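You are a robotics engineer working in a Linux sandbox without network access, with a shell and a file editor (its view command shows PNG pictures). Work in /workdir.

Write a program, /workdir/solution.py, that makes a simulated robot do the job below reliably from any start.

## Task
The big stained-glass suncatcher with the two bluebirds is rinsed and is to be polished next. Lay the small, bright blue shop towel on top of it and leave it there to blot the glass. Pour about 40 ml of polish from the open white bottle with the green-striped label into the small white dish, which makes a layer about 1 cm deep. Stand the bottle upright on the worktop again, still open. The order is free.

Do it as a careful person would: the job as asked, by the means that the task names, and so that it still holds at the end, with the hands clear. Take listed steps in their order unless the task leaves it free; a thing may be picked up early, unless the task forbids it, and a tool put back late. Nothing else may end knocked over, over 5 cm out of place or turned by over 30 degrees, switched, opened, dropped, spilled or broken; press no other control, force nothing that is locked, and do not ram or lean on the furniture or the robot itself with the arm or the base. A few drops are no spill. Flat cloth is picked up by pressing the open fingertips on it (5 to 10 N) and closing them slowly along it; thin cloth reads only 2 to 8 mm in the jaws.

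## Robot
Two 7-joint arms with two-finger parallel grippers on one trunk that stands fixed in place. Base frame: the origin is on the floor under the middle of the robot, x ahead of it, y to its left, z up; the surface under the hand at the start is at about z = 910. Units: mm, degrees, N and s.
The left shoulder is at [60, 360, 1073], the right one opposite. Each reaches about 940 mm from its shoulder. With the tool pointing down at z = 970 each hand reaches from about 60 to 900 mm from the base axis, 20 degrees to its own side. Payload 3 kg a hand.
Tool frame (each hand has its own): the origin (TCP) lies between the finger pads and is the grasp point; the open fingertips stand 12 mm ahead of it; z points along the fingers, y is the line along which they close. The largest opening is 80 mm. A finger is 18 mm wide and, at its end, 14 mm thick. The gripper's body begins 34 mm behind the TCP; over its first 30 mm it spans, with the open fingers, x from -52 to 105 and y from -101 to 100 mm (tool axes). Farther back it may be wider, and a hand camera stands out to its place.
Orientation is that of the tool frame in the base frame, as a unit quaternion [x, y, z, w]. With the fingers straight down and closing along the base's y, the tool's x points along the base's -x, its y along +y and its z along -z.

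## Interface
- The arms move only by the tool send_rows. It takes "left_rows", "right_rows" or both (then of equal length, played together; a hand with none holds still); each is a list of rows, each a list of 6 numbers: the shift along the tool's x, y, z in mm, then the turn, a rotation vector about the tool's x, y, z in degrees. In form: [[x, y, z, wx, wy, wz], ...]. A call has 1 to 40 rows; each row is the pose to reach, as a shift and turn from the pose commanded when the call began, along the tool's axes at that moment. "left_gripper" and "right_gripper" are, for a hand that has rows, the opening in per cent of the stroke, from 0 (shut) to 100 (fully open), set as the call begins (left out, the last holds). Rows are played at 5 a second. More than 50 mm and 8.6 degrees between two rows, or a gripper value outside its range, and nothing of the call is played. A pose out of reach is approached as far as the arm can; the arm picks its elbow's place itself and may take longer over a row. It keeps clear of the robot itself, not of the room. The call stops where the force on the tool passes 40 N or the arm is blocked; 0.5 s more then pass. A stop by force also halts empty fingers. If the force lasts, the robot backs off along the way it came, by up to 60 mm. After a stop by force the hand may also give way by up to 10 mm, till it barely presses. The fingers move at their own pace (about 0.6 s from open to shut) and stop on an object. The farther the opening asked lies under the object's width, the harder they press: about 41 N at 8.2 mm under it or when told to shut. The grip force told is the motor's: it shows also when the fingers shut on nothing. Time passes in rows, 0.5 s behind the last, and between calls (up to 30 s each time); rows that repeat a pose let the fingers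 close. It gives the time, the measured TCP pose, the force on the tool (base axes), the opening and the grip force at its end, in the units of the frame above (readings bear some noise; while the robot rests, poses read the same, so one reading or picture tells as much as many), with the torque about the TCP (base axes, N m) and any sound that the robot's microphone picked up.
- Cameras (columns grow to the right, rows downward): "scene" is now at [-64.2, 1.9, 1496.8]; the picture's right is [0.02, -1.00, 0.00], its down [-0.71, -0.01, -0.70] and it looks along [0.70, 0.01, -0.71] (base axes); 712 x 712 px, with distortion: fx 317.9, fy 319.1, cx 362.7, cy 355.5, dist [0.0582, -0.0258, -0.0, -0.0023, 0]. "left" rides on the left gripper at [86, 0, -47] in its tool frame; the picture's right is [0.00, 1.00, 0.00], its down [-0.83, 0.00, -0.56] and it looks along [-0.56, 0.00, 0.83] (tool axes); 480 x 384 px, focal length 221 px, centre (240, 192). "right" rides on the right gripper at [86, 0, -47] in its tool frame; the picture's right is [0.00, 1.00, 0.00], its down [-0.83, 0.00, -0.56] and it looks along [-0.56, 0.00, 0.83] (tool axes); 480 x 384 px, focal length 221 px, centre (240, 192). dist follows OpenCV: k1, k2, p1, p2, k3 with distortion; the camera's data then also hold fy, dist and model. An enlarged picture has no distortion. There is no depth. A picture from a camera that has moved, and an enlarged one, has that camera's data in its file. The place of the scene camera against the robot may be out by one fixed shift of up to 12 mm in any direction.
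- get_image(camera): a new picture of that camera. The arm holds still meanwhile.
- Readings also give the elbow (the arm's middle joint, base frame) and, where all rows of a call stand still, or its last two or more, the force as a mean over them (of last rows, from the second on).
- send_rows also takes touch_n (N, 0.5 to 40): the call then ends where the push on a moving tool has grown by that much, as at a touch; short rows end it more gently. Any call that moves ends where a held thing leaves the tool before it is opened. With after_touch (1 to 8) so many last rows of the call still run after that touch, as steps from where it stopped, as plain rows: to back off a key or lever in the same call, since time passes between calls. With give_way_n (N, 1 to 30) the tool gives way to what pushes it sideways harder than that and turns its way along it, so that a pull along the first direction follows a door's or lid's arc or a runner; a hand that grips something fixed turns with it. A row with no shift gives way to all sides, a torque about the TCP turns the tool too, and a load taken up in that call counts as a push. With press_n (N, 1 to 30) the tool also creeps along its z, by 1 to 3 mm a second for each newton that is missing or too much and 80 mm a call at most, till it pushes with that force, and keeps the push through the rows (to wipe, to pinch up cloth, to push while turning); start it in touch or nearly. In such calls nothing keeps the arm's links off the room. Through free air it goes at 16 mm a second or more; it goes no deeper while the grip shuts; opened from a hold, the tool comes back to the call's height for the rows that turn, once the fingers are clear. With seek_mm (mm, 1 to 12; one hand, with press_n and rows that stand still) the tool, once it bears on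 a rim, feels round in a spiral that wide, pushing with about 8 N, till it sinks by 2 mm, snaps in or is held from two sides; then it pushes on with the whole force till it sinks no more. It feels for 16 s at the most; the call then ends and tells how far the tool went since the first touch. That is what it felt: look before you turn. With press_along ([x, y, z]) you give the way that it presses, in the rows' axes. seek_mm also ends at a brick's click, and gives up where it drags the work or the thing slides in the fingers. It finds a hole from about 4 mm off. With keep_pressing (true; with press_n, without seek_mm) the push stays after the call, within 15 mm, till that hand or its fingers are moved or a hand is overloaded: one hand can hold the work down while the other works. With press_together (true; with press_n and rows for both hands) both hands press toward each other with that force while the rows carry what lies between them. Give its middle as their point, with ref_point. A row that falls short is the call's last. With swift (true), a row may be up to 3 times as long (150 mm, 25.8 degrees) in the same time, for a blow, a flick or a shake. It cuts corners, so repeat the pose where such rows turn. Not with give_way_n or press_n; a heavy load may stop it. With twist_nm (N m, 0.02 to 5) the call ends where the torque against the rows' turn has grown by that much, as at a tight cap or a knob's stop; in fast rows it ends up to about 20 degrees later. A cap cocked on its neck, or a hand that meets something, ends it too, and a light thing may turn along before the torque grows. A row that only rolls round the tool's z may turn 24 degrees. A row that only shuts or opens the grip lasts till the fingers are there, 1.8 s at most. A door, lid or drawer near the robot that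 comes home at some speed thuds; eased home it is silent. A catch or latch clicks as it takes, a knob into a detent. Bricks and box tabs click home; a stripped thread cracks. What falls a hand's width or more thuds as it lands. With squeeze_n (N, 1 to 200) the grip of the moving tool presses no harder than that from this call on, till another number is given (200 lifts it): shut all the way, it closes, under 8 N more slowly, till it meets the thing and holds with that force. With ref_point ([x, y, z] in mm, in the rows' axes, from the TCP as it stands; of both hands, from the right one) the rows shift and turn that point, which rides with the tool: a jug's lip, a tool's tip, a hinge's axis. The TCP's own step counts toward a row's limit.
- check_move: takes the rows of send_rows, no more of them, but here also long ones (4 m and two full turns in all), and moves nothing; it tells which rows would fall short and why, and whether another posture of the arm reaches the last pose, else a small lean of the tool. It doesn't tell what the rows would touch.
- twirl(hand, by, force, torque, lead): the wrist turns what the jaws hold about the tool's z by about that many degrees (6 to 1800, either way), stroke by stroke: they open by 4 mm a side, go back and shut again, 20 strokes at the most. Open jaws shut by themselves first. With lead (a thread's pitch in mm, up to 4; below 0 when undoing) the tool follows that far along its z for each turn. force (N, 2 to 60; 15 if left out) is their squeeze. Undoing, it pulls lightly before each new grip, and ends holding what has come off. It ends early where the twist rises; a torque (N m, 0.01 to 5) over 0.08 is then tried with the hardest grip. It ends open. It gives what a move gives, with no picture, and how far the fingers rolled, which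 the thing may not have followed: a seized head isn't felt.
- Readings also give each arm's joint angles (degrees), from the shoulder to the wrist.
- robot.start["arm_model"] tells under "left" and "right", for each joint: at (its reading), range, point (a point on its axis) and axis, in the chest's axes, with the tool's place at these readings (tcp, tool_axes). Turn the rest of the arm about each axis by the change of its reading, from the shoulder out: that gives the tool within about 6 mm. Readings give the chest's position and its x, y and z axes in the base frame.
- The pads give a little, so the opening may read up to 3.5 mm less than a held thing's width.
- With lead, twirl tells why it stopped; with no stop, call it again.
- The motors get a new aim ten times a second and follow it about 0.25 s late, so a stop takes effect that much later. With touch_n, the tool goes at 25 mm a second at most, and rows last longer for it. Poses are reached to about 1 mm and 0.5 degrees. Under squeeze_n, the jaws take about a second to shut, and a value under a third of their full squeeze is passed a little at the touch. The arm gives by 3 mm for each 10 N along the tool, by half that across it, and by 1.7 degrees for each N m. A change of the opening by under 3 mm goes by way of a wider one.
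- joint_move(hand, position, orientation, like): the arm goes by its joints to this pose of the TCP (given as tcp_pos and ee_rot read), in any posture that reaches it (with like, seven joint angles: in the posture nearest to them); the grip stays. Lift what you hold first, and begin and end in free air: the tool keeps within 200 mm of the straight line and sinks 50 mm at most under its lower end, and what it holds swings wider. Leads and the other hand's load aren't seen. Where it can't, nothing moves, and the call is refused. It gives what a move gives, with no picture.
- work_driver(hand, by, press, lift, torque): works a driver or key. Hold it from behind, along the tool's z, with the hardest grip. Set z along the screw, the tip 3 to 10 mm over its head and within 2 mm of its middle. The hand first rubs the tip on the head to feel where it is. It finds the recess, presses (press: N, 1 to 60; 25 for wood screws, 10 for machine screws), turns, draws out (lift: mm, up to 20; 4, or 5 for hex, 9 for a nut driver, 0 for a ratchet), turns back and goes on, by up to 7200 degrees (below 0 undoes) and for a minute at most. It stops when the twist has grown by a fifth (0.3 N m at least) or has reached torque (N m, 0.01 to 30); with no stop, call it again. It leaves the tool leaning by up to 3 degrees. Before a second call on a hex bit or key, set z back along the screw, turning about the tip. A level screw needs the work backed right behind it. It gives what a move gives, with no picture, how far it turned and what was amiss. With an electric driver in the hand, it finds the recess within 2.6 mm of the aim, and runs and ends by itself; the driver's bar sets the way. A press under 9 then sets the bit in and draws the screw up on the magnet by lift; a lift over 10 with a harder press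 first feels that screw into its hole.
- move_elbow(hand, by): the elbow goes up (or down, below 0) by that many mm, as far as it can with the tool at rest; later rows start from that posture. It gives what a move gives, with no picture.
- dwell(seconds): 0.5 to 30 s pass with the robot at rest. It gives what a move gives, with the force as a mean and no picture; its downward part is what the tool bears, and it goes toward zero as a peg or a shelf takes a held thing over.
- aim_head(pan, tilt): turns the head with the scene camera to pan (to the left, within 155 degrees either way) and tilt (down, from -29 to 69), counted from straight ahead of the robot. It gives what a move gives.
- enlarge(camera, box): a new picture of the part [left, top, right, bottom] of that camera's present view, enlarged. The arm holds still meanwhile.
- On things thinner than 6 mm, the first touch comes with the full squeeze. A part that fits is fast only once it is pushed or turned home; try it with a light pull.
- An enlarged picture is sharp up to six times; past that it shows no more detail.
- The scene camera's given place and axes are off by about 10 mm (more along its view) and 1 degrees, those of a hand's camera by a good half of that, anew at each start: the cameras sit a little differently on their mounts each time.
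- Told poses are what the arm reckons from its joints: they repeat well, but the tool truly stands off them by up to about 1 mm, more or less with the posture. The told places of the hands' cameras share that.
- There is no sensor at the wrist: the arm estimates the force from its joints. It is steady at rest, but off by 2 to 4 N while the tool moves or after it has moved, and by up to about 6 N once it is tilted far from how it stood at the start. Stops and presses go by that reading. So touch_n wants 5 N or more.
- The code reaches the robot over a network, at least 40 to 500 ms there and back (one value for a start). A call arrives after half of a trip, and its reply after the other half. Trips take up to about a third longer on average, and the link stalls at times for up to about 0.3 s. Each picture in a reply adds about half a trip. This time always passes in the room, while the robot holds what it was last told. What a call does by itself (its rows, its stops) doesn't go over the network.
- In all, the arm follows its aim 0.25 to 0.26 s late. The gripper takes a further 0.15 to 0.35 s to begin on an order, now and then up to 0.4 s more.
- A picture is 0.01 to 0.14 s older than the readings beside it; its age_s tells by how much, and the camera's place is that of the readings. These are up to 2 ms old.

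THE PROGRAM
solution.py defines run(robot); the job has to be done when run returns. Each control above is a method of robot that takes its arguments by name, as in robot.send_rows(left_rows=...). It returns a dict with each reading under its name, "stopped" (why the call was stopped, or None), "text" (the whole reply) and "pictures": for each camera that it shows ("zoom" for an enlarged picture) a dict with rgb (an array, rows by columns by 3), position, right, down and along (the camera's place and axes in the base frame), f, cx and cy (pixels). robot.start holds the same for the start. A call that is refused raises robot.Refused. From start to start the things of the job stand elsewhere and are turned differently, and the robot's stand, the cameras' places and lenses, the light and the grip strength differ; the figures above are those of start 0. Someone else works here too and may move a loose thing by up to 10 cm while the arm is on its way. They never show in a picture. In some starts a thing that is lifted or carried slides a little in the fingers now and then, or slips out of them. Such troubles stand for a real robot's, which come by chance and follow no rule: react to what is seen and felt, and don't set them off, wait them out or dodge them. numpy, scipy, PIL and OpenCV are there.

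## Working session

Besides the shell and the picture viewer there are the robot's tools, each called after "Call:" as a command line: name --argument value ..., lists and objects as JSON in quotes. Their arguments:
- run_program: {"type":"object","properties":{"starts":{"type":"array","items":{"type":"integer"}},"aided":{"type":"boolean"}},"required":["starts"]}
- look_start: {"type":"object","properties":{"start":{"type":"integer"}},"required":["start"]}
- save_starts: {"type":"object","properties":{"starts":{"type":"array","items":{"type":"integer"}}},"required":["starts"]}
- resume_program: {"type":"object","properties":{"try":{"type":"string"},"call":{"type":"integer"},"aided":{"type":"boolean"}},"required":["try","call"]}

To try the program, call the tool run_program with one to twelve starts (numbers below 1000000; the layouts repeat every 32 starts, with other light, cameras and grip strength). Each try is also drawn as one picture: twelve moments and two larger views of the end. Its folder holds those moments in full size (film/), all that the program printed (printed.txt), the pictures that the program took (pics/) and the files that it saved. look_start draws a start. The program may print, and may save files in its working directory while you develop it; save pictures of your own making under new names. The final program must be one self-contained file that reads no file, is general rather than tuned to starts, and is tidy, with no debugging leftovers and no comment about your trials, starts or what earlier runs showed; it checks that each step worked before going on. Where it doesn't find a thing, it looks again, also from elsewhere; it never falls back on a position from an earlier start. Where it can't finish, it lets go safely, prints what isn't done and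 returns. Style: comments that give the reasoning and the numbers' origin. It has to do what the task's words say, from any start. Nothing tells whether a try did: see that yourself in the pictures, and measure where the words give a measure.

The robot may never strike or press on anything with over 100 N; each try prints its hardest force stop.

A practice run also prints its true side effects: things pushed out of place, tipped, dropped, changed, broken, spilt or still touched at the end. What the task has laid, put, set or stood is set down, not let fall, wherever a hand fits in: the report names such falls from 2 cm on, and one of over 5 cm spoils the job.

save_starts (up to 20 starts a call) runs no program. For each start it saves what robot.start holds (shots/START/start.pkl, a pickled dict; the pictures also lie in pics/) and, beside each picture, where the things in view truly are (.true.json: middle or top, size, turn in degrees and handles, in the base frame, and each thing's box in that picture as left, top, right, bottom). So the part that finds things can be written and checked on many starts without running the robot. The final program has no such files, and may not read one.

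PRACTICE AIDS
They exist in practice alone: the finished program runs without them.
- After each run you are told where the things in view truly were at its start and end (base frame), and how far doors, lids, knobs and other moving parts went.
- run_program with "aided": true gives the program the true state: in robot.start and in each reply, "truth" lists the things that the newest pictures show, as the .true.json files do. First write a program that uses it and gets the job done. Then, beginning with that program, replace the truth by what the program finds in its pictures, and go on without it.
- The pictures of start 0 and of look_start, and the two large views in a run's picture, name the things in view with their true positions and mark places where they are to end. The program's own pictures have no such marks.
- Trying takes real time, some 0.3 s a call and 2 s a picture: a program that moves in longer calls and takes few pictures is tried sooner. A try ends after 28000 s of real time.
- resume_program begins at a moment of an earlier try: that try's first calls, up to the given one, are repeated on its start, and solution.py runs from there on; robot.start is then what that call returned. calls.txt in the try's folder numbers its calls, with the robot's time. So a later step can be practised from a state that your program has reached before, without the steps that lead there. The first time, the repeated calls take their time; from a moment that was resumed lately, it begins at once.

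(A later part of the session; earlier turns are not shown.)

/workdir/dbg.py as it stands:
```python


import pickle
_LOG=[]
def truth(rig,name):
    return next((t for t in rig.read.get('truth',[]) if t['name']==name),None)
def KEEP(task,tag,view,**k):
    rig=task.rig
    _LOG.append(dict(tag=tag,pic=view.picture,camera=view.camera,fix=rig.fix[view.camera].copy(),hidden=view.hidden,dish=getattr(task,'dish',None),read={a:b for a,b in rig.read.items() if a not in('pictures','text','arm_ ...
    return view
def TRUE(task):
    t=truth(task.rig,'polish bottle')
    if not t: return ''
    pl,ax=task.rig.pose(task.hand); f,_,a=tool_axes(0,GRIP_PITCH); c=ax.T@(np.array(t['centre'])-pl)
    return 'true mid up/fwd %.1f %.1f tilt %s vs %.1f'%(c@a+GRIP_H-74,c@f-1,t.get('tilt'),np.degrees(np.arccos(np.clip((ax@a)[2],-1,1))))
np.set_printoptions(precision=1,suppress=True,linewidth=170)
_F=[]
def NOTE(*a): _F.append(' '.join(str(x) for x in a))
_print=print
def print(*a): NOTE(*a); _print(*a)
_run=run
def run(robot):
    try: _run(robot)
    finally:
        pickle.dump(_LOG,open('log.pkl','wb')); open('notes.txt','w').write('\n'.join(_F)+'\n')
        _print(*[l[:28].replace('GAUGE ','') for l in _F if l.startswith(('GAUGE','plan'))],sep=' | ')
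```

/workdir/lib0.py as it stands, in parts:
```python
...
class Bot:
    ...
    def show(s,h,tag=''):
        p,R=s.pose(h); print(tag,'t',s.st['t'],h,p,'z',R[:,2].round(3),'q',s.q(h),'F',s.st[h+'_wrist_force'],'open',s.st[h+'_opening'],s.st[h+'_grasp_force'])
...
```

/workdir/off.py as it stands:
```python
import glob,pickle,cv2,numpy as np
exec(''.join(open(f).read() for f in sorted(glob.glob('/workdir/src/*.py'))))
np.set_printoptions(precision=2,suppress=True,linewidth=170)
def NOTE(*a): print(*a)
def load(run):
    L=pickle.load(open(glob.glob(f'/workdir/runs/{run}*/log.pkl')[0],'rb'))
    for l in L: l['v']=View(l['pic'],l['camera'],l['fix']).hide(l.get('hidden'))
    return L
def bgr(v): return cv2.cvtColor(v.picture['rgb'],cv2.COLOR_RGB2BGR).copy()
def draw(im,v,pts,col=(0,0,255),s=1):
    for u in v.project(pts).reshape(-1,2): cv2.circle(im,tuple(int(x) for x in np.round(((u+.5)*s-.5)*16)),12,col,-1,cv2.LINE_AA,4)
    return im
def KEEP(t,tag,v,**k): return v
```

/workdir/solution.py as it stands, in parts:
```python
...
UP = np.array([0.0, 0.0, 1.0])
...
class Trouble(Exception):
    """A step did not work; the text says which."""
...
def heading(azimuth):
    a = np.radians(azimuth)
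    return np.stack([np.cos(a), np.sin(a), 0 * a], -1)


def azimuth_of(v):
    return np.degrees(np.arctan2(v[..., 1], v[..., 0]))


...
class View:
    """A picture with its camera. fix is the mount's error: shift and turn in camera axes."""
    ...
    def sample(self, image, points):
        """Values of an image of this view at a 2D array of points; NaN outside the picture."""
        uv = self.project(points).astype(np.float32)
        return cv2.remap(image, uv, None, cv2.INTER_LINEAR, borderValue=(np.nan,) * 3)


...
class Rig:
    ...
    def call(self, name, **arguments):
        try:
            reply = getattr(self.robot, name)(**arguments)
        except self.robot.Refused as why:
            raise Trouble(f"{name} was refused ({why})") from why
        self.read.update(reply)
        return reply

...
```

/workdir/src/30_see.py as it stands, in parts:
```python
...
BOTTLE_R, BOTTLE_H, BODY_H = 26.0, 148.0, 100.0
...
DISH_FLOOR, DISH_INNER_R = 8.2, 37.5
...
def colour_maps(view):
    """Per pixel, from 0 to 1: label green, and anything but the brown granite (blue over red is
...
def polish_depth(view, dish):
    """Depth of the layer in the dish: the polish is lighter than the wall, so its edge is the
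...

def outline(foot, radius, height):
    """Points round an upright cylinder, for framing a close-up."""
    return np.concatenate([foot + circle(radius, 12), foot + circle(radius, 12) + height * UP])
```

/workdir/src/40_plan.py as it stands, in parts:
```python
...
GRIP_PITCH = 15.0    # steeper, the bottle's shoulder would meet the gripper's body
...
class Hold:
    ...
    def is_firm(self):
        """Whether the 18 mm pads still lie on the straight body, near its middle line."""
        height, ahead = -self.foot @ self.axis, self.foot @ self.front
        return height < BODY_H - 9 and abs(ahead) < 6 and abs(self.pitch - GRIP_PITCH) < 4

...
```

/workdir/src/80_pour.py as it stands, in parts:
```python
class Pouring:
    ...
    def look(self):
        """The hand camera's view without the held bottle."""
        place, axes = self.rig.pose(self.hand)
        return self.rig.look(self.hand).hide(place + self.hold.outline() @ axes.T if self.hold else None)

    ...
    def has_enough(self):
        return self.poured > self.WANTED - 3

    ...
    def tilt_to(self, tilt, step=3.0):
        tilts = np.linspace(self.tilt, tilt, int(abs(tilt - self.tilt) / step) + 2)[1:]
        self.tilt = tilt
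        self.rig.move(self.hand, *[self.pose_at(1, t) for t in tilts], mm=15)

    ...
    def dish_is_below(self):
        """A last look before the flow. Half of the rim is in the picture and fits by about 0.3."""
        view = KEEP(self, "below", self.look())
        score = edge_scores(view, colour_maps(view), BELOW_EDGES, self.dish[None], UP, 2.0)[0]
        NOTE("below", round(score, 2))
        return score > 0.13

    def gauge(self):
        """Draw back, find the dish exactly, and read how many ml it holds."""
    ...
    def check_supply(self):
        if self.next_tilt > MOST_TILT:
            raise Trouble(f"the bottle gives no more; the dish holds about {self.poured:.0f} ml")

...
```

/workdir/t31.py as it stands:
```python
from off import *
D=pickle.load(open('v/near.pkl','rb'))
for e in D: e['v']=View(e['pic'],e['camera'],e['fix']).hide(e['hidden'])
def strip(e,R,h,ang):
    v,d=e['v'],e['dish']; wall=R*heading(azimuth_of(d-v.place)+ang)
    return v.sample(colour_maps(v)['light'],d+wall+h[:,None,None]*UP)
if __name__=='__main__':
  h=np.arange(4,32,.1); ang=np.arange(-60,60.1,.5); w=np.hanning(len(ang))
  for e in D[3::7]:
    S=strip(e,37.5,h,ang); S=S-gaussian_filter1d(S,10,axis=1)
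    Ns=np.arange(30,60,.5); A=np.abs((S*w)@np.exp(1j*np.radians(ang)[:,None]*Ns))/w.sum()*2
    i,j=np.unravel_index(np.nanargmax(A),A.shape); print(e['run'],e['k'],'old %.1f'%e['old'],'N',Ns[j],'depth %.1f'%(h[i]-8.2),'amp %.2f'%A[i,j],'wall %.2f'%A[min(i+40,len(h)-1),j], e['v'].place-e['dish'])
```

```bash
cd /workdir && cat > t33.py <<'E'
from t31 import *
h=np.arange(1,32,.1)
def prof(e,span,win,clip):
    ang=np.arange(-span,span+.1,.5)
    S=strip(e,39.3,h,ang)
    S=np.nan_to_num(S-gaussian_filter1d(S,10,axis=1))
    if clip: S=np.clip(S,-clip,clip)
    C=S*np.exp(1j*np.radians(ang)*36)
    C=gaussian_filter1d(C,4,axis=0)
    A=np.abs(gaussian_filter1d(C,win,axis=1)).mean(1) if win else np.abs(C.mean(1))
    return A
last=None
for e in D:
    o='%s %d old %5.1f'%(e['run'][4:],e['k'],e['old'])
    for span,win,clip in ((70,20,0),(70,0,0),(70,0,.1),(70,30,.1)):
        A=prof(e,span,win,clip); i=A.argmax(); far=np.abs(h-h[i])>3
        o+=' | %5.1f %.2f'%(h[i]-6.2,A[far].max()/A[i])
    print(o)
E
python t33.py
```

```text
start33 0 old  -0.8 |  -0.1 0.69 |  -0.1 0.63 |  -0.1 0.80 |   1.3 0.83
start33 1 old  -0.5 |   0.2 0.67 |   0.2 0.68 |   0.1 0.85 |   1.5 0.82
start33 2 old   5.6 |   5.8 0.36 |   5.7 0.18 |   5.7 0.30 |   5.7 0.60
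start33 3 old   9.5 |   9.7 0.37 |   9.6 0.19 |   9.6 0.32 |   9.7 0.59
start35 0 old   0.5 |   0.5 0.70 |   0.6 0.64 |   0.6 0.75 |   0.7 0.86
start35 1 old   0.6 |   0.6 0.65 |   0.6 0.55 |   0.6 0.69 |   0.7 0.81
start35 2 old   5.5 |   5.4 0.39 |   5.4 0.25 |   5.4 0.42 |   5.4 0.61
start35 3 old   8.8 |   8.7 0.38 |   8.7 0.26 |   8.7 0.41 |   8.7 0.56
start35 4 old   9.6 |   9.5 0.39 |   9.5 0.26 |   9.5 0.42 |   9.5 0.58
start39 0 old   0.3 |   0.1 0.60 |   0.0 0.65 |   0.1 0.78 |   0.3 0.81
start39 1 old  -0.0 |   0.1 0.61 |   0.0 0.56 |   0.1 0.71 |   0.2 0.83
start39 2 old   5.7 |   5.5 0.40 |   5.5 0.21 |   5.5 0.32 |   5.5 0.57
start39 3 old   5.9 |   5.3 0.41 |   5.3 0.24 |   5.3 0.34 |   5.3 0.55
start39 4 old   5.4 |   5.3 0.39 |   5.2 0.22 |   5.2 0.33 |   5.3 0.57
start39 5 old   7.2 |   7.0 0.43 |   7.0 0.25 |   7.0 0.38 |   7.0 0.61
start39 6 old   7.7 |   7.6 0.43 |   7.6 0.26 |   7.6 0.40 |   7.6 0.63
start39 7 old   9.8 |   9.7 0.43 |   9.6 0.21 |   9.6 0.32 |   9.6 0.59
start40 0 old  -0.0 |   0.1 0.66 |  -0.2 0.44 |  -0.2 0.57 |   0.2 0.82
start40 1 old   0.2 |   0.3 0.69 |  -0.1 0.42 |  -0.1 0.52 |   0.2 0.83
start40 2 old   5.2 |   5.0 0.30 |   5.0 0.15 |   5.0 0.29 |   5.0 0.52
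start40 3 old   9.3 |   9.3 0.34 |   9.3 0.14 |   9.2 0.24 |   9.3 0.55
start40 4 old   9.3 |   9.3 0.30 |   9.3 0.14 |   9.3 0.25 |   9.3 0.51
start42 0 old  -0.3 |   0.0 0.61 |  -0.3 0.62 |  -0.3 0.82 |   0.0 0.84
start42 1 old  -0.2 |  -0.2 0.67 |   0.2 0.85 |   0.2 0.92 |  -0.1 0.90
start42 2 old  -0.3 |   0.0 0.73 |   0.1 0.74 |   0.0 0.88 |   0.0 0.92
start42 3 old   5.5 |   5.6 0.37 |   5.7 0.20 |   5.7 0.38 |   5.7 0.62
start42 4 old   5.6 |   5.7 0.37 |   5.7 0.20 |   5.7 0.36 |   5.8 0.61
start42 5 old   9.0 |   9.0 0.40 |   9.0 0.21 |   9.0 0.36 |   9.1 0.63
start44 0 old   0.3 |  -0.1 0.59 |   0.1 0.71 |   0.0 0.80 |   0.1 0.76
start44 1 old   0.1 |  -0.1 0.77 |  -0.1 0.87 |  -0.1 0.91 |   0.1 0.90
start44 2 old   5.0 |   4.9 0.43 |   4.9 0.26 |   5.0 0.29 |   5.0 0.57
start44 3 old   9.4 |   9.4 0.46 |   9.3 0.26 |   9.4 0.42 |   9.4 0.69
start46 0 old   0.2 |   0.3 0.68 |   0.1 0.62 |   0.1 0.71 |   0.4 0.81
start46 1 old  -0.0 |   0.0 0.69 |  -0.1 0.67 |  -0.2 0.77 |   0.2 0.84
start46 2 old   4.9 |   4.7 0.45 |   4.7 0.29 |   4.7 0.39 |   4.7 0.57
start46 3 old   9.3 |   9.1 0.47 |   9.1 0.29 |   9.1 0.39 |   9.1 0.58
start48 0 old   0.3 |   0.3 0.69 |   0.1 0.51 |   0.2 0.62 |   0.5 0.83
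start48 1 old   0.2 |   0.3 0.67 |   0.1 0.54 |   0.1 0.68 |   0.5 0.84
start48 2 old   5.2 |   5.1 0.39 |   5.1 0.16 |   5.1 0.24 |   5.1 0.55
start48 3 old  10.1 |  10.2 0.38 |  10.2 0.19 |  10.2 0.27 |  10.2 0.54
start27 0 old  -3.0 |  -0.4 0.70 |  -1.9 0.50 |  11.8 0.96 |   1.3 0.86
start27 1 old  -2.9 |  -0.4 0.69 |  -2.2 0.57 |  13.6 1.00 |   1.4 0.91
start27 2 old   4.7 |   4.8 0.43 |   4.7 0.19 |   4.7 0.34 |   4.8 0.69
start27 3 old   9.1 |   9.3 0.41 |   9.3 0.20 |   9.2 0.34 |   9.4 0.65
start27 4 old   9.2 |   9.3 0.47 |   9.3 0.20 |   9.3 0.39 |   9.4 0.77
start27 5 old   9.1 |   9.3 0.44 |   9.3 0.21 |   9.3 0.36 |   9.4 0.70
start27 6 old   9.4 |   9.4 0.46 |   9.4 0.20 |   9.3 0.38 |   9.5 0.74
start31 0 old  -2.9 |  -0.5 0.40 |  -2.1 0.67 |   0.6 0.94 |  -0.1 0.70
start31 1 old  -2.9 |  -0.6 0.43 |  -2.1 0.68 |   2.6 0.96 |  -0.3 0.70
start31 2 old   0.2 |   3.4 0.64 |   3.3 0.23 |   3.3 0.43 |   3.3 0.93
start31 3 old   3.3 |   3.6 0.51 |   3.5 0.23 |   3.6 0.49 |   4.6 0.62
start31 4 old   4.6 |   5.0 0.57 |   4.9 0.22 |   5.0 0.43 |   6.1 0.65
start31 5 old   8.2 |   9.1 0.66 |   9.1 0.28 |   9.1 0.50 |  11.4 0.73
start31 6 old   9.4 |  10.3 0.46 |  10.1 0.25 |  10.0 0.46 |  10.3 0.74
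start31 7 old   8.1 |  10.2 0.58 |  10.2 0.27 |  10.2 0.50 |  12.7 0.88
start31 8 old  11.1 |  12.1 0.64 |  11.9 0.35 |  11.9 0.58 |  14.3 0.80
start45 0 old  -2.7 |  -0.7 0.42 |  -0.5 0.44 |  -0.1 0.69 |  -0.4 0.62
start45 1 old  -2.7 |  -0.9 0.46 |  -1.0 0.83 |   1.4 0.45 |  -0.5 0.73
start45 2 old   1.6 |   4.9 0.79 |   4.6 0.87 |   7.4 0.79 |   7.1 0.60
start45 3 old  11.4 |  12.6 0.65 |  12.3 0.68 |  14.9 0.76 |  14.3 0.71
start30 0 old   1.0 |   0.5 0.61 |   0.7 0.64 |   0.7 0.69 |   0.6 0.64
start30 1 old   0.8 |   0.2 0.68 |   0.4 0.84 |   0.5 0.87 |   0.3 0.73
start30 2 old   0.8 |   0.3 0.70 |   0.4 0.88 |   0.5 0.92 |   0.3 0.76
start30 3 old   9.0 |   8.6 0.23 |   8.7 0.24 |   8.8 0.37 |   8.6 0.35
start30 4 old  10.2 |   9.9 0.25 |  10.0 0.27 |  10.1 0.42 |   9.9 0.38
start4 0 old   0.6 |   0.2 0.67 |   0.2 0.76 |   0.3 0.83 |   0.3 0.75
start4 1 old   0.5 |   1.4 0.76 |   0.2 0.91 |   1.6 0.92 |   1.7 0.85
start4 2 old   0.4 |  -0.1 0.75 |   0.0 0.84 |   0.0 0.94 |  -0.1 0.84
start4 3 old   7.8 |   7.4 0.25 |   7.4 0.22 |   7.5 0.36 |   7.5 0.36
start4 4 old  10.4 |  10.0 0.27 |  10.0 0.26 |  10.1 0.40 |  10.1 0.41
```

```bash
cd /workdir && cat > t33.py <<'E'
from t31 import *
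from scipy.ndimage import grey_opening
h=np.arange(0,32,.1)
def prof(e,span,win,op,st):
    ang=np.arange(-span,span+.1,.5)
    S=np.nan_to_num(strip(e,39.3,h,ang),nan=4.5)
    if op: S=grey_opening(S,size=(op,1))
    step=np.maximum(-gaussian_filter1d(gaussian_filter1d(S,8,axis=0,order=1),10,axis=1),0)
    C=(S-gaussian_filter1d(S,10,axis=1))*np.exp(1j*np.radians(ang)*36)
    C=gaussian_filter1d(C,4,axis=0)
    if not win: return np.abs(C.mean(1))*(step.mean(1) if st else 1)
    A=np.abs(gaussian_filter1d(C,win,axis=1))
    return (np.sqrt(A*step)).mean(1)**2 if st else A.mean(1)
V=((70,20,0,0),(70,20,25,0),(70,20,25,1),(70,0,25,0),(70,0,25,1),(70,0,0,1))
M=[]
for e in D:
    o='%s %d old %5.1f'%(e['run'][4:],e['k'],e['old']); m=[]
    for a in V:
        A=prof(e,*a); i=A.argmax(); far=np.abs(h-h[i])>2.5
        o+=' | %5.1f %.2f'%(h[i]-6.2,A[far].max()/A[i]); m.append((h[i]-6.2-e['old'],A[far].max()/A[i]))
    if e['run'][-2:] in('31','45','27') or (e['old']<2 and max(abs(x[0]) for x in m)>1.2): print(o)
    elif e['old']>2: M.append(m)
M=np.array(M); print(M.mean(0).T,M.std(0).T[0],M.max(0).T[1])
E
python t33.py
```

```text
start27 0 old  -3.0 |  -0.4 0.76 |  -0.3 0.77 |  -0.3 0.30 |  -1.9 0.49 |  -1.5 0.21 |  -1.4 0.27
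start27 1 old  -2.9 |  -0.4 0.73 |  -0.3 0.73 |  -0.2 0.23 |  -2.1 0.55 |  -0.4 0.77 |  -0.4 0.65
start27 2 old   4.7 |   4.8 0.46 |   4.8 0.48 |   4.6 0.03 |   4.7 0.20 |   4.6 0.02 |   4.6 0.02
start27 3 old   9.1 |   9.3 0.45 |   9.4 0.45 |   9.1 0.06 |   9.3 0.20 |   9.2 0.07 |   9.1 0.05
start27 4 old   9.2 |   9.3 0.51 |   9.3 0.53 |   9.1 0.07 |   9.3 0.21 |   9.2 0.07 |   9.2 0.06
start27 5 old   9.1 |   9.3 0.47 |   9.3 0.48 |   9.2 0.06 |   9.3 0.21 |   9.2 0.06 |   9.2 0.05
start27 6 old   9.4 |   9.4 0.49 |   9.5 0.51 |   9.3 0.11 |   9.4 0.22 |   9.3 0.07 |   9.3 0.06
start31 0 old  -2.9 |  -0.5 0.46 |  -0.5 0.45 |  -3.0 0.13 |  -0.2 0.72 |  -2.5 0.23 |  -2.5 0.40
start31 1 old  -2.9 |  -0.6 0.47 |  -0.6 0.46 |  -2.5 0.53 |  -2.2 0.74 |  -2.8 0.10 |  -2.7 0.17
start31 2 old   0.2 |   3.4 0.68 |   3.4 0.78 |   2.9 0.34 |   3.4 0.29 |   2.9 0.27 |   3.0 0.24
start31 3 old   3.3 |   3.6 0.57 |   3.6 0.63 |   3.0 0.20 |   3.5 0.26 |   3.2 0.14 |   3.2 0.07
start31 4 old   4.6 |   5.0 0.64 |   5.1 0.68 |   4.5 0.16 |   5.0 0.24 |   4.5 0.18 |   4.6 0.15
start31 5 old   8.2 |   9.1 0.71 |   9.2 0.78 |   8.6 0.25 |   9.1 0.33 |   8.9 0.13 |   8.9 0.12
start31 6 old   9.4 |  10.3 0.52 |  10.3 0.57 |   9.5 0.14 |  10.1 0.28 |   9.6 0.17 |   9.7 0.09
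start31 7 old   8.1 |  10.2 0.61 |  10.3 0.70 |   9.5 0.26 |  10.2 0.45 |   9.8 0.53 |   9.8 0.40
start31 8 old  11.1 |  12.1 0.69 |  12.2 0.73 |  11.5 0.21 |  12.0 0.41 |  11.5 0.25 |  11.5 0.14
start45 0 old  -2.7 |  -0.7 0.47 |  -0.7 0.47 |  -2.4 0.23 |  -0.5 0.50 |  -3.1 0.08 |  -3.1 0.17
start45 1 old  -2.7 |  -0.9 0.51 |  -0.9 0.53 |  -2.4 0.19 |  -0.9 0.82 |  -3.4 0.46 |  -3.4 0.52
start45 2 old   1.6 |   4.9 0.88 |   5.0 0.87 |   4.3 0.33 |   4.6 0.98 |   4.3 0.24 |   4.3 0.24
start45 3 old  11.4 |  12.6 0.73 |  12.6 0.80 |  11.9 0.21 |  12.3 0.86 |  12.0 0.16 |  12.0 0.12
start30 2 old   0.8 |   0.3 0.70 |   0.6 0.84 |   0.4 0.04 |  22.9 0.99 |   0.4 0.03 |   0.4 0.02
[[-0.12 -0.11 -0.24 -0.12 -0.21 -0.22]
 [ 0.38  0.39  0.02  0.22  0.02  0.02]] [0.19 0.19 0.14 0.17 0.14 0.14] [0.48 0.48 0.05 0.3  0.05 0.05]
```

```bash
cd /workdir && grep -v "^sight\|^towel\|^heart\|^depth\|^below" runs/023_start27/notes.txt | sed -n '8,48p' | cut -c1-100; python -c "
from off import *
L=load('023_start27'); print([k for k in L[-1]['read'] if len(k)<8], L[-1]['read'].get('t'))"; sed -n '/def gauge/,/def check_supply/p' src/80_pour.py; sed -n '/^def polish_depth/,/^def from_above/p' src/30_see.py; grep -n "DISH_FLOOR" src/*.py
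```

```text
fix left [  0.   -0.6 -10.4  -0.8   0.5  -0.9] [16.2 -0.9 12.9  0.  -0.8  0. ]
last look [321.1 129.5 910. ] 0.91454047
slide [ 0.3 -0.5 -0.2] 0.84 50.8 true mid up/fwd 0.1 0.1 tilt 0 vs 0.2
slide [ 0.  -0.7 -0.1] 0.85 50.8 true mid up/fwd -0.5 -0.5 tilt 1 vs 0.5
slide [ 0.3 -0.6  0.8] 0.84 50.8 true mid up/fwd -0.2 -0.1 tilt 0 vs 0.3
slide [ 0.5 -0.5  0.4] 0.83 50.8 true mid up/fwd -0.0 0.1 tilt 0 vs 0.3
slide [-0.2 -0.8  0.3] 0.83 50.8 true mid up/fwd -0.1 0.1 tilt 0 vs 0.3
slide [ 0.1 -1.1  0.1] 0.83 50.8 true mid up/fwd 0.2 -0.3 tilt 1 vs 0.3
slide [-0.3 -0.8 -0. ] 0.8 50.8 true mid up/fwd -0.4 -0.2 tilt 0 vs 0.4
slide [ 0.3 -0.9 -0.1] 0.82 50.8 true mid up/fwd 0.0 0.4 tilt 1 vs 0.3
slide [ 0.1 -0.7 -0.1] 0.89 50.8 true mid up/fwd 0.0 0.0 tilt 30 vs 29.9
GAUGE 0.0
GAUGE at 82.0
slide [ 0.2 -0.8  0.4] 0.9 50.8 true mid up/fwd 0.4 0.3 tilt 30 vs 30.1
GAUGE 0.0
GAUGE at 86.5
slide [ 0.3  0.2 -0.1] 0.84 50.1 true mid up/fwd -0.2 1.3 tilt 30 vs 30.2
GAUGE 19.2
GAUGE at 89.2
slide [-0.6 -0.6 -3. ] 0.83 49.9 true mid up/fwd -0.5 3.9 tilt 26 vs 30.1
GAUGE 36.8
GAUGE at 89.2
slide [-0.8 -1.3 -4.1] 0.89 49.9 true mid up/fwd -0.0 4.6 tilt 28 vs 32.7
GAUGE 36.4
GAUGE at 90.0
slide [-1.2 -1.5 -4. ] 0.82 49.9 true mid up/fwd -1.6 4.4 tilt 28 vs 33.3
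GAUGE 36.0
GAUGE at 90.8
slide [-0.8  0.8 -5.2] 0.91 49.9 true mid up/fwd -0.3 7.4 tilt 27 vs 32.7
slide [-1.1  0.7 -4.7] 0.78 49.9 true mid up/fwd -1.1 7.8 tilt 1 vs 5.4
The bottle slid in the fingers; gripping it anew.
down 0.3 [2.6, -1.4, 0.0] true mid up/fwd -1.1 7.3 tilt 1 vs 5.2
last look [411.3 488.2 910. ] 0.8150768
slide [ 0.  -0.4  0.7] 0.79 49.9 true mid up/fwd -0.2 0.7 tilt 0 vs 0.1
slide [-0.2 -0.1  0.8] 0.82 49.9 true mid up/fwd -0.0 0.9 tilt 0 vs 0.3
GAUGE 37.2
slide [-0.4 -0.6  0.6] 0.82 49.9 true mid up/fwd -0.1 0.8 tilt 1 vs 0.5
slide [-0.  -0.3 -0.2] 0.78 49.9 true mid up/fwd -0.8 0.1 tilt 0 vs 0.6
slide [-0.3 -0.3 -0. ] 0.82 49.9 true mid up/fwd -0.3 0.7 tilt 0 vs 0.4
slide [0.2 0.  0.2] 0.81 49.9 true mid up/fwd 0.1 0.8 tilt 0 vs 0.2
slide [-0.4 -0.4  0.4] 0.83 49.9 true mid up/fwd 0.1 0.2 tilt 0 vs 0.1
['stopped', 't', 'truth', 'taken'] 385.9
    def gauge(self):
        """Draw back, find the dish exactly, and read how many ml it holds."""
        self.tilt_to(LOOK_TILT)
        self.rig.call("dwell", seconds=2.0)          # for the ripples to die
        if not self.holds_firmly():
            self.tilt_to(0)
            self.secure()
            self.tilt_to(LOOK_TILT)
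        view = KEEP(self, "gauge", self.look())
        seen = self.sight_dish(view, self.dish, 130)
        if seen is None:
            raise Trouble("the dish is not in sight")
        near = KEEP(self, "near", self.rig.close_up(view, outline(seen, DISH_R + 8, DISH_H)))
        rim, fit = settle(near, RIM_EDGES, seen, 4)
        self.follow_dish(rim if fit > 0.25 else seen)
        self.poured = max(polish_depth(near, self.dish), 0) * self.ML_PER_MM
        NOTE("GAUGE", round(self.poured, 1))

    def dose(self):
        """At a given tilt the flow ends by itself once the level inside has sunk to the neck, so
        a portion is set by its tilt. Each aims a little short, as the renewed start of the flow
        adds about 2 ml, and at 30 ml at most, as the first few ml do not show."""
        self.gauge()
        while not self.has_enough():
            self.tilt_to(self.FIRST_TILT - 10)
            if not self.dish_is_below():
                self.gauge()
            before, hold = self.poured, self.hold
            self.tilt_to(self.next_tilt - 10)
            self.tilt_to(self.next_tilt, step=0.7)   # slowly, or the polish would slop out
            self.rig.call("dwell", seconds=8.0)
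            NOTE("GAUGE at", round(self.next_tilt, 1))
            self.gauge()
            if self.has_enough() or self.hold is not hold:
                continue                             # after a slide that tilt has not truly been tried
            least = 0.8 if self.poured < before + 1 else 0.1
            self.next_tilt += np.clip((self.WANTED - self.poured - 2) / self.ML_PER_DEGREE, least, 4.5)
            self.check_supply()

    def check_supply(self):
def polish_depth(view, dish):
    """Depth of the layer in the dish: the polish is lighter than the wall, so its edge is the
    greatest step in light that runs level along the far wall."""
    heights = np.arange(DISH_FLOOR - 4, DISH_FLOOR + 24, 0.1)
    wall = DISH_INNER_R * heading(azimuth_of(dish - view.place) + np.arange(-55, 55.1, 0.5))
    strip = view.sample(colour_maps(view)["light"], dish + wall + heights[:, None, None] * UP)
    seen = np.isfinite(strip[heights > DISH_FLOOR]).all(0)
    if seen.sum() < 40:
        raise Trouble("the dish's far wall is hidden")
    steps = -gaussian_filter1d(strip[:, seen], 6, axis=0, order=1)
    profile = np.nan_to_num(steps).mean(1)
    NOTE("depth", seen.sum(), round(heights[profile.argmax()], 1), round(profile.max() * 15, 2))
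    return heights[profile.argmax()] - DISH_FLOOR


def from_above(view, middle, half, z, step=2.0):
src/30_see.py:9:DISH_FLOOR, DISH_INNER_R = 8.2, 37.5
src/30_see.py:121:    heights = np.arange(DISH_FLOOR - 4, DISH_FLOOR + 24, 0.1)
src/30_see.py:124:    seen = np.isfinite(strip[heights > DISH_FLOOR]).all(0)
src/30_see.py:130:    return heights[profile.argmax()] - DISH_FLOOR
```

```bash
cd /workdir && python - <<'E'
def sub(p,a,b):
    s=open(p).read(); assert s.count(a)==1,(p,a,s.count(a)); open(p,'w').write(s.replace(a,b))
def between(p,a,b,new):
    s=open(p).read(); i=s.index(a); j=s.index(b,i); open(p,'w').write(s[:i]+new+s[j:])
p='src/30_see.py'
sub(p,'DISH_FLOOR, DISH_INNER_R = 8.2, 37.5','DISH_FLOOR, DISH_INNER_R, DISH_FLUTES = 6.0, 39.3, 36')
between(p,'def polish_depth','def from_above','''def polish_depth(view, dish):
    """Depth of the layer in the dish. The polish is lighter than the fluted wall and meets it in
    a zigzag: the height where the light both steps and waves with the flutes. Shadows and glints
    do only the one."""
    depths, angles = np.arange(-5, 26, 0.1), np.arange(-70, 70.1, 0.5)
    wall = dish + DISH_INNER_R * heading(azimuth_of(dish - view.place) + angles)
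    strip = view.sample(colour_maps(view)["light"], wall + (DISH_FLOOR + depths[:, None, None]) * UP)
    seen = np.isfinite(strip).all(0)
    if seen.sum() < 80:                              # four flutes
        raise Trouble("the dish's far wall is hidden")
    strip = strip[:, seen]
    step = -gaussian_filter1d(strip, 8, axis=0, order=1).mean(1)
    wave = (strip - gaussian_filter1d(strip, 10, axis=1)) @ np.exp(1j * DISH_FLUTES * np.radians(angles[seen]))
    NOTE("depth", seen.sum())
    return depths[np.argmax(step * np.abs(gaussian_filter1d(wave, 4)))]


''')
p='src/40_plan.py'
between(p,'        """Whether the 18 mm pads','    def outline','''        """Whether the 18 mm pads still lie on the straight body, near its middle line; beside it
        the bottle goes on creeping."""
        height, ahead = -self.foot @ self.axis, self.foot @ self.front
        return height < BODY_H - 9 and abs(ahead - 1) < 3.5 and abs(self.pitch - GRIP_PITCH) < 3

''')
p='src/80_pour.py'
between(p,'    def dose(self):','    def check_supply','''    def ring_pixels(self):
        """Which pixels of the hand camera show the green on the held bottle."""
        view = KEEP(self, "ring", self.look())
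        return np.isnan(view.rgb[..., 0]) & (colour_maps(View(view.picture, self.hand))["green"] > 0.5)

    def let_flow(self):
        """Tilt slowly, or the polish would slop out, and give the flow 8 s to end. A bottle that
        turns in the fingers might give far too much, so this breaks off (False) if the ring moves;
        1 mm is a third of its width in the picture."""
        ring, end = self.ring_pixels(), np.inf
        while self.rig.read["t"] < end:
            if self.tilt < self.next_tilt:
                self.tilt_to(min(self.tilt + 4, self.next_tilt), step=0.7)
                end = self.rig.read["t"] + 8 if self.tilt == self.next_tilt else np.inf
            else:
                self.rig.call("dwell", seconds=0.6)
            before, ring = ring, self.ring_pixels()
            NOTE("ring", round((ring & before).sum() / before.sum(), 2))
            if (ring & before).sum() < 0.6 * before.sum():
                return False
        return True

    def dose(self):
        """At a given tilt the flow ends by itself once the level inside has sunk to the neck, so
        a portion is set by its tilt. Each is 30 ml at most, as the first few ml do not show."""
        self.gauge()
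        for _ in range(12):
            if self.has_enough():
                return
            self.check_supply()
            self.tilt_to(self.FIRST_TILT - 10)
            if not self.dish_is_below():
                self.gauge()
            before, hold = self.poured, self.hold
            self.tilt_to(max(self.next_tilt - 12, self.FIRST_TILT - 10))
            steady = self.let_flow()
            NOTE("GAUGE at", round(self.next_tilt, 1), steady)
            self.gauge()
            if steady and self.hold is hold and not self.has_enough():      # else that tilt is due again
                least = 0.8 if self.poured < before + 1 else 0.1
                self.next_tilt += np.clip((self.WANTED - self.poured) / self.ML_PER_DEGREE, least, 4.5)

''')
sub(p,'self.poured > self.WANTED - 3','self.poured > self.WANTED - 4')
E
cat > t34.py <<'E'
from t31 import *
import off
off.NOTE=lambda *a:None
print(' '.join('%s:%.1f/%.1f'%(e['run'][-2:],e['old'],polish_depth(e['v'],e['dish'])) for e in D))
E
python t34.py; cat src/*.py dbg.py > solution.py && python -c "import solution"
```

```text
33:-0.8/-0.6 33:-0.5/-0.2 33:5.6/5.8 33:9.5/9.7 35:0.5/0.6 35:0.6/0.6 35:5.5/5.5 35:8.8/8.8 35:9.6/9.6 39:0.3/-0.1 39:-0.0/-0.2 39:5.7/5.6 39:5.9/5.4 39:5.4/5.3 39:7.2/7.1 39:7.7/7.6 39:9.8/9.7 40:-0.0/-0.2 40:0.2/-0.1 40:5.2/5.1 40:9.3/9.4 40:9.3/9.4 42:-0.3/-0.4 42:-0.2/-0.4 42:-0.3/-0.3 42:5.5/5.7 42:5.6/5.7 42:9.0/9.1 44:0.3/0.2 44:0.1/-0.0 44:5.0/5.0 44:9.4/9.4 46:0.2/0.1 46:-0.0/-0.1 46:4.9/4.7 46:9.3/9.2 48:0.3/0.1 48:0.2/0.1 48:5.2/5.2 48:10.1/10.2 27:-3.0/-3.4 27:-2.9/-3.5 27:4.7/4.7 27:9.1/9.3 27:9.2/9.3 27:9.1/9.3 27:9.4/9.4 31:-2.9/-2.4 31:-2.9/-2.6 31:0.2/3.1 31:3.3/3.4 31:4.6/4.8 31:8.2/8.9 31:9.4/9.9 31:8.1/10.0 31:11.1/11.7 45:-2.7/-2.9 45:-2.7/-3.2 45:1.6/4.5 45:11.4/12.2 30:1.0/0.8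 30:0.8/0.5 30:0.8/0.5 30:9.0/8.8 30:10.2/10.1 t4:0.6/0.3 t4:0.5/0.2 t4:0.4/0.1 t4:7.8/7.6 t4:10.4/10.2
```

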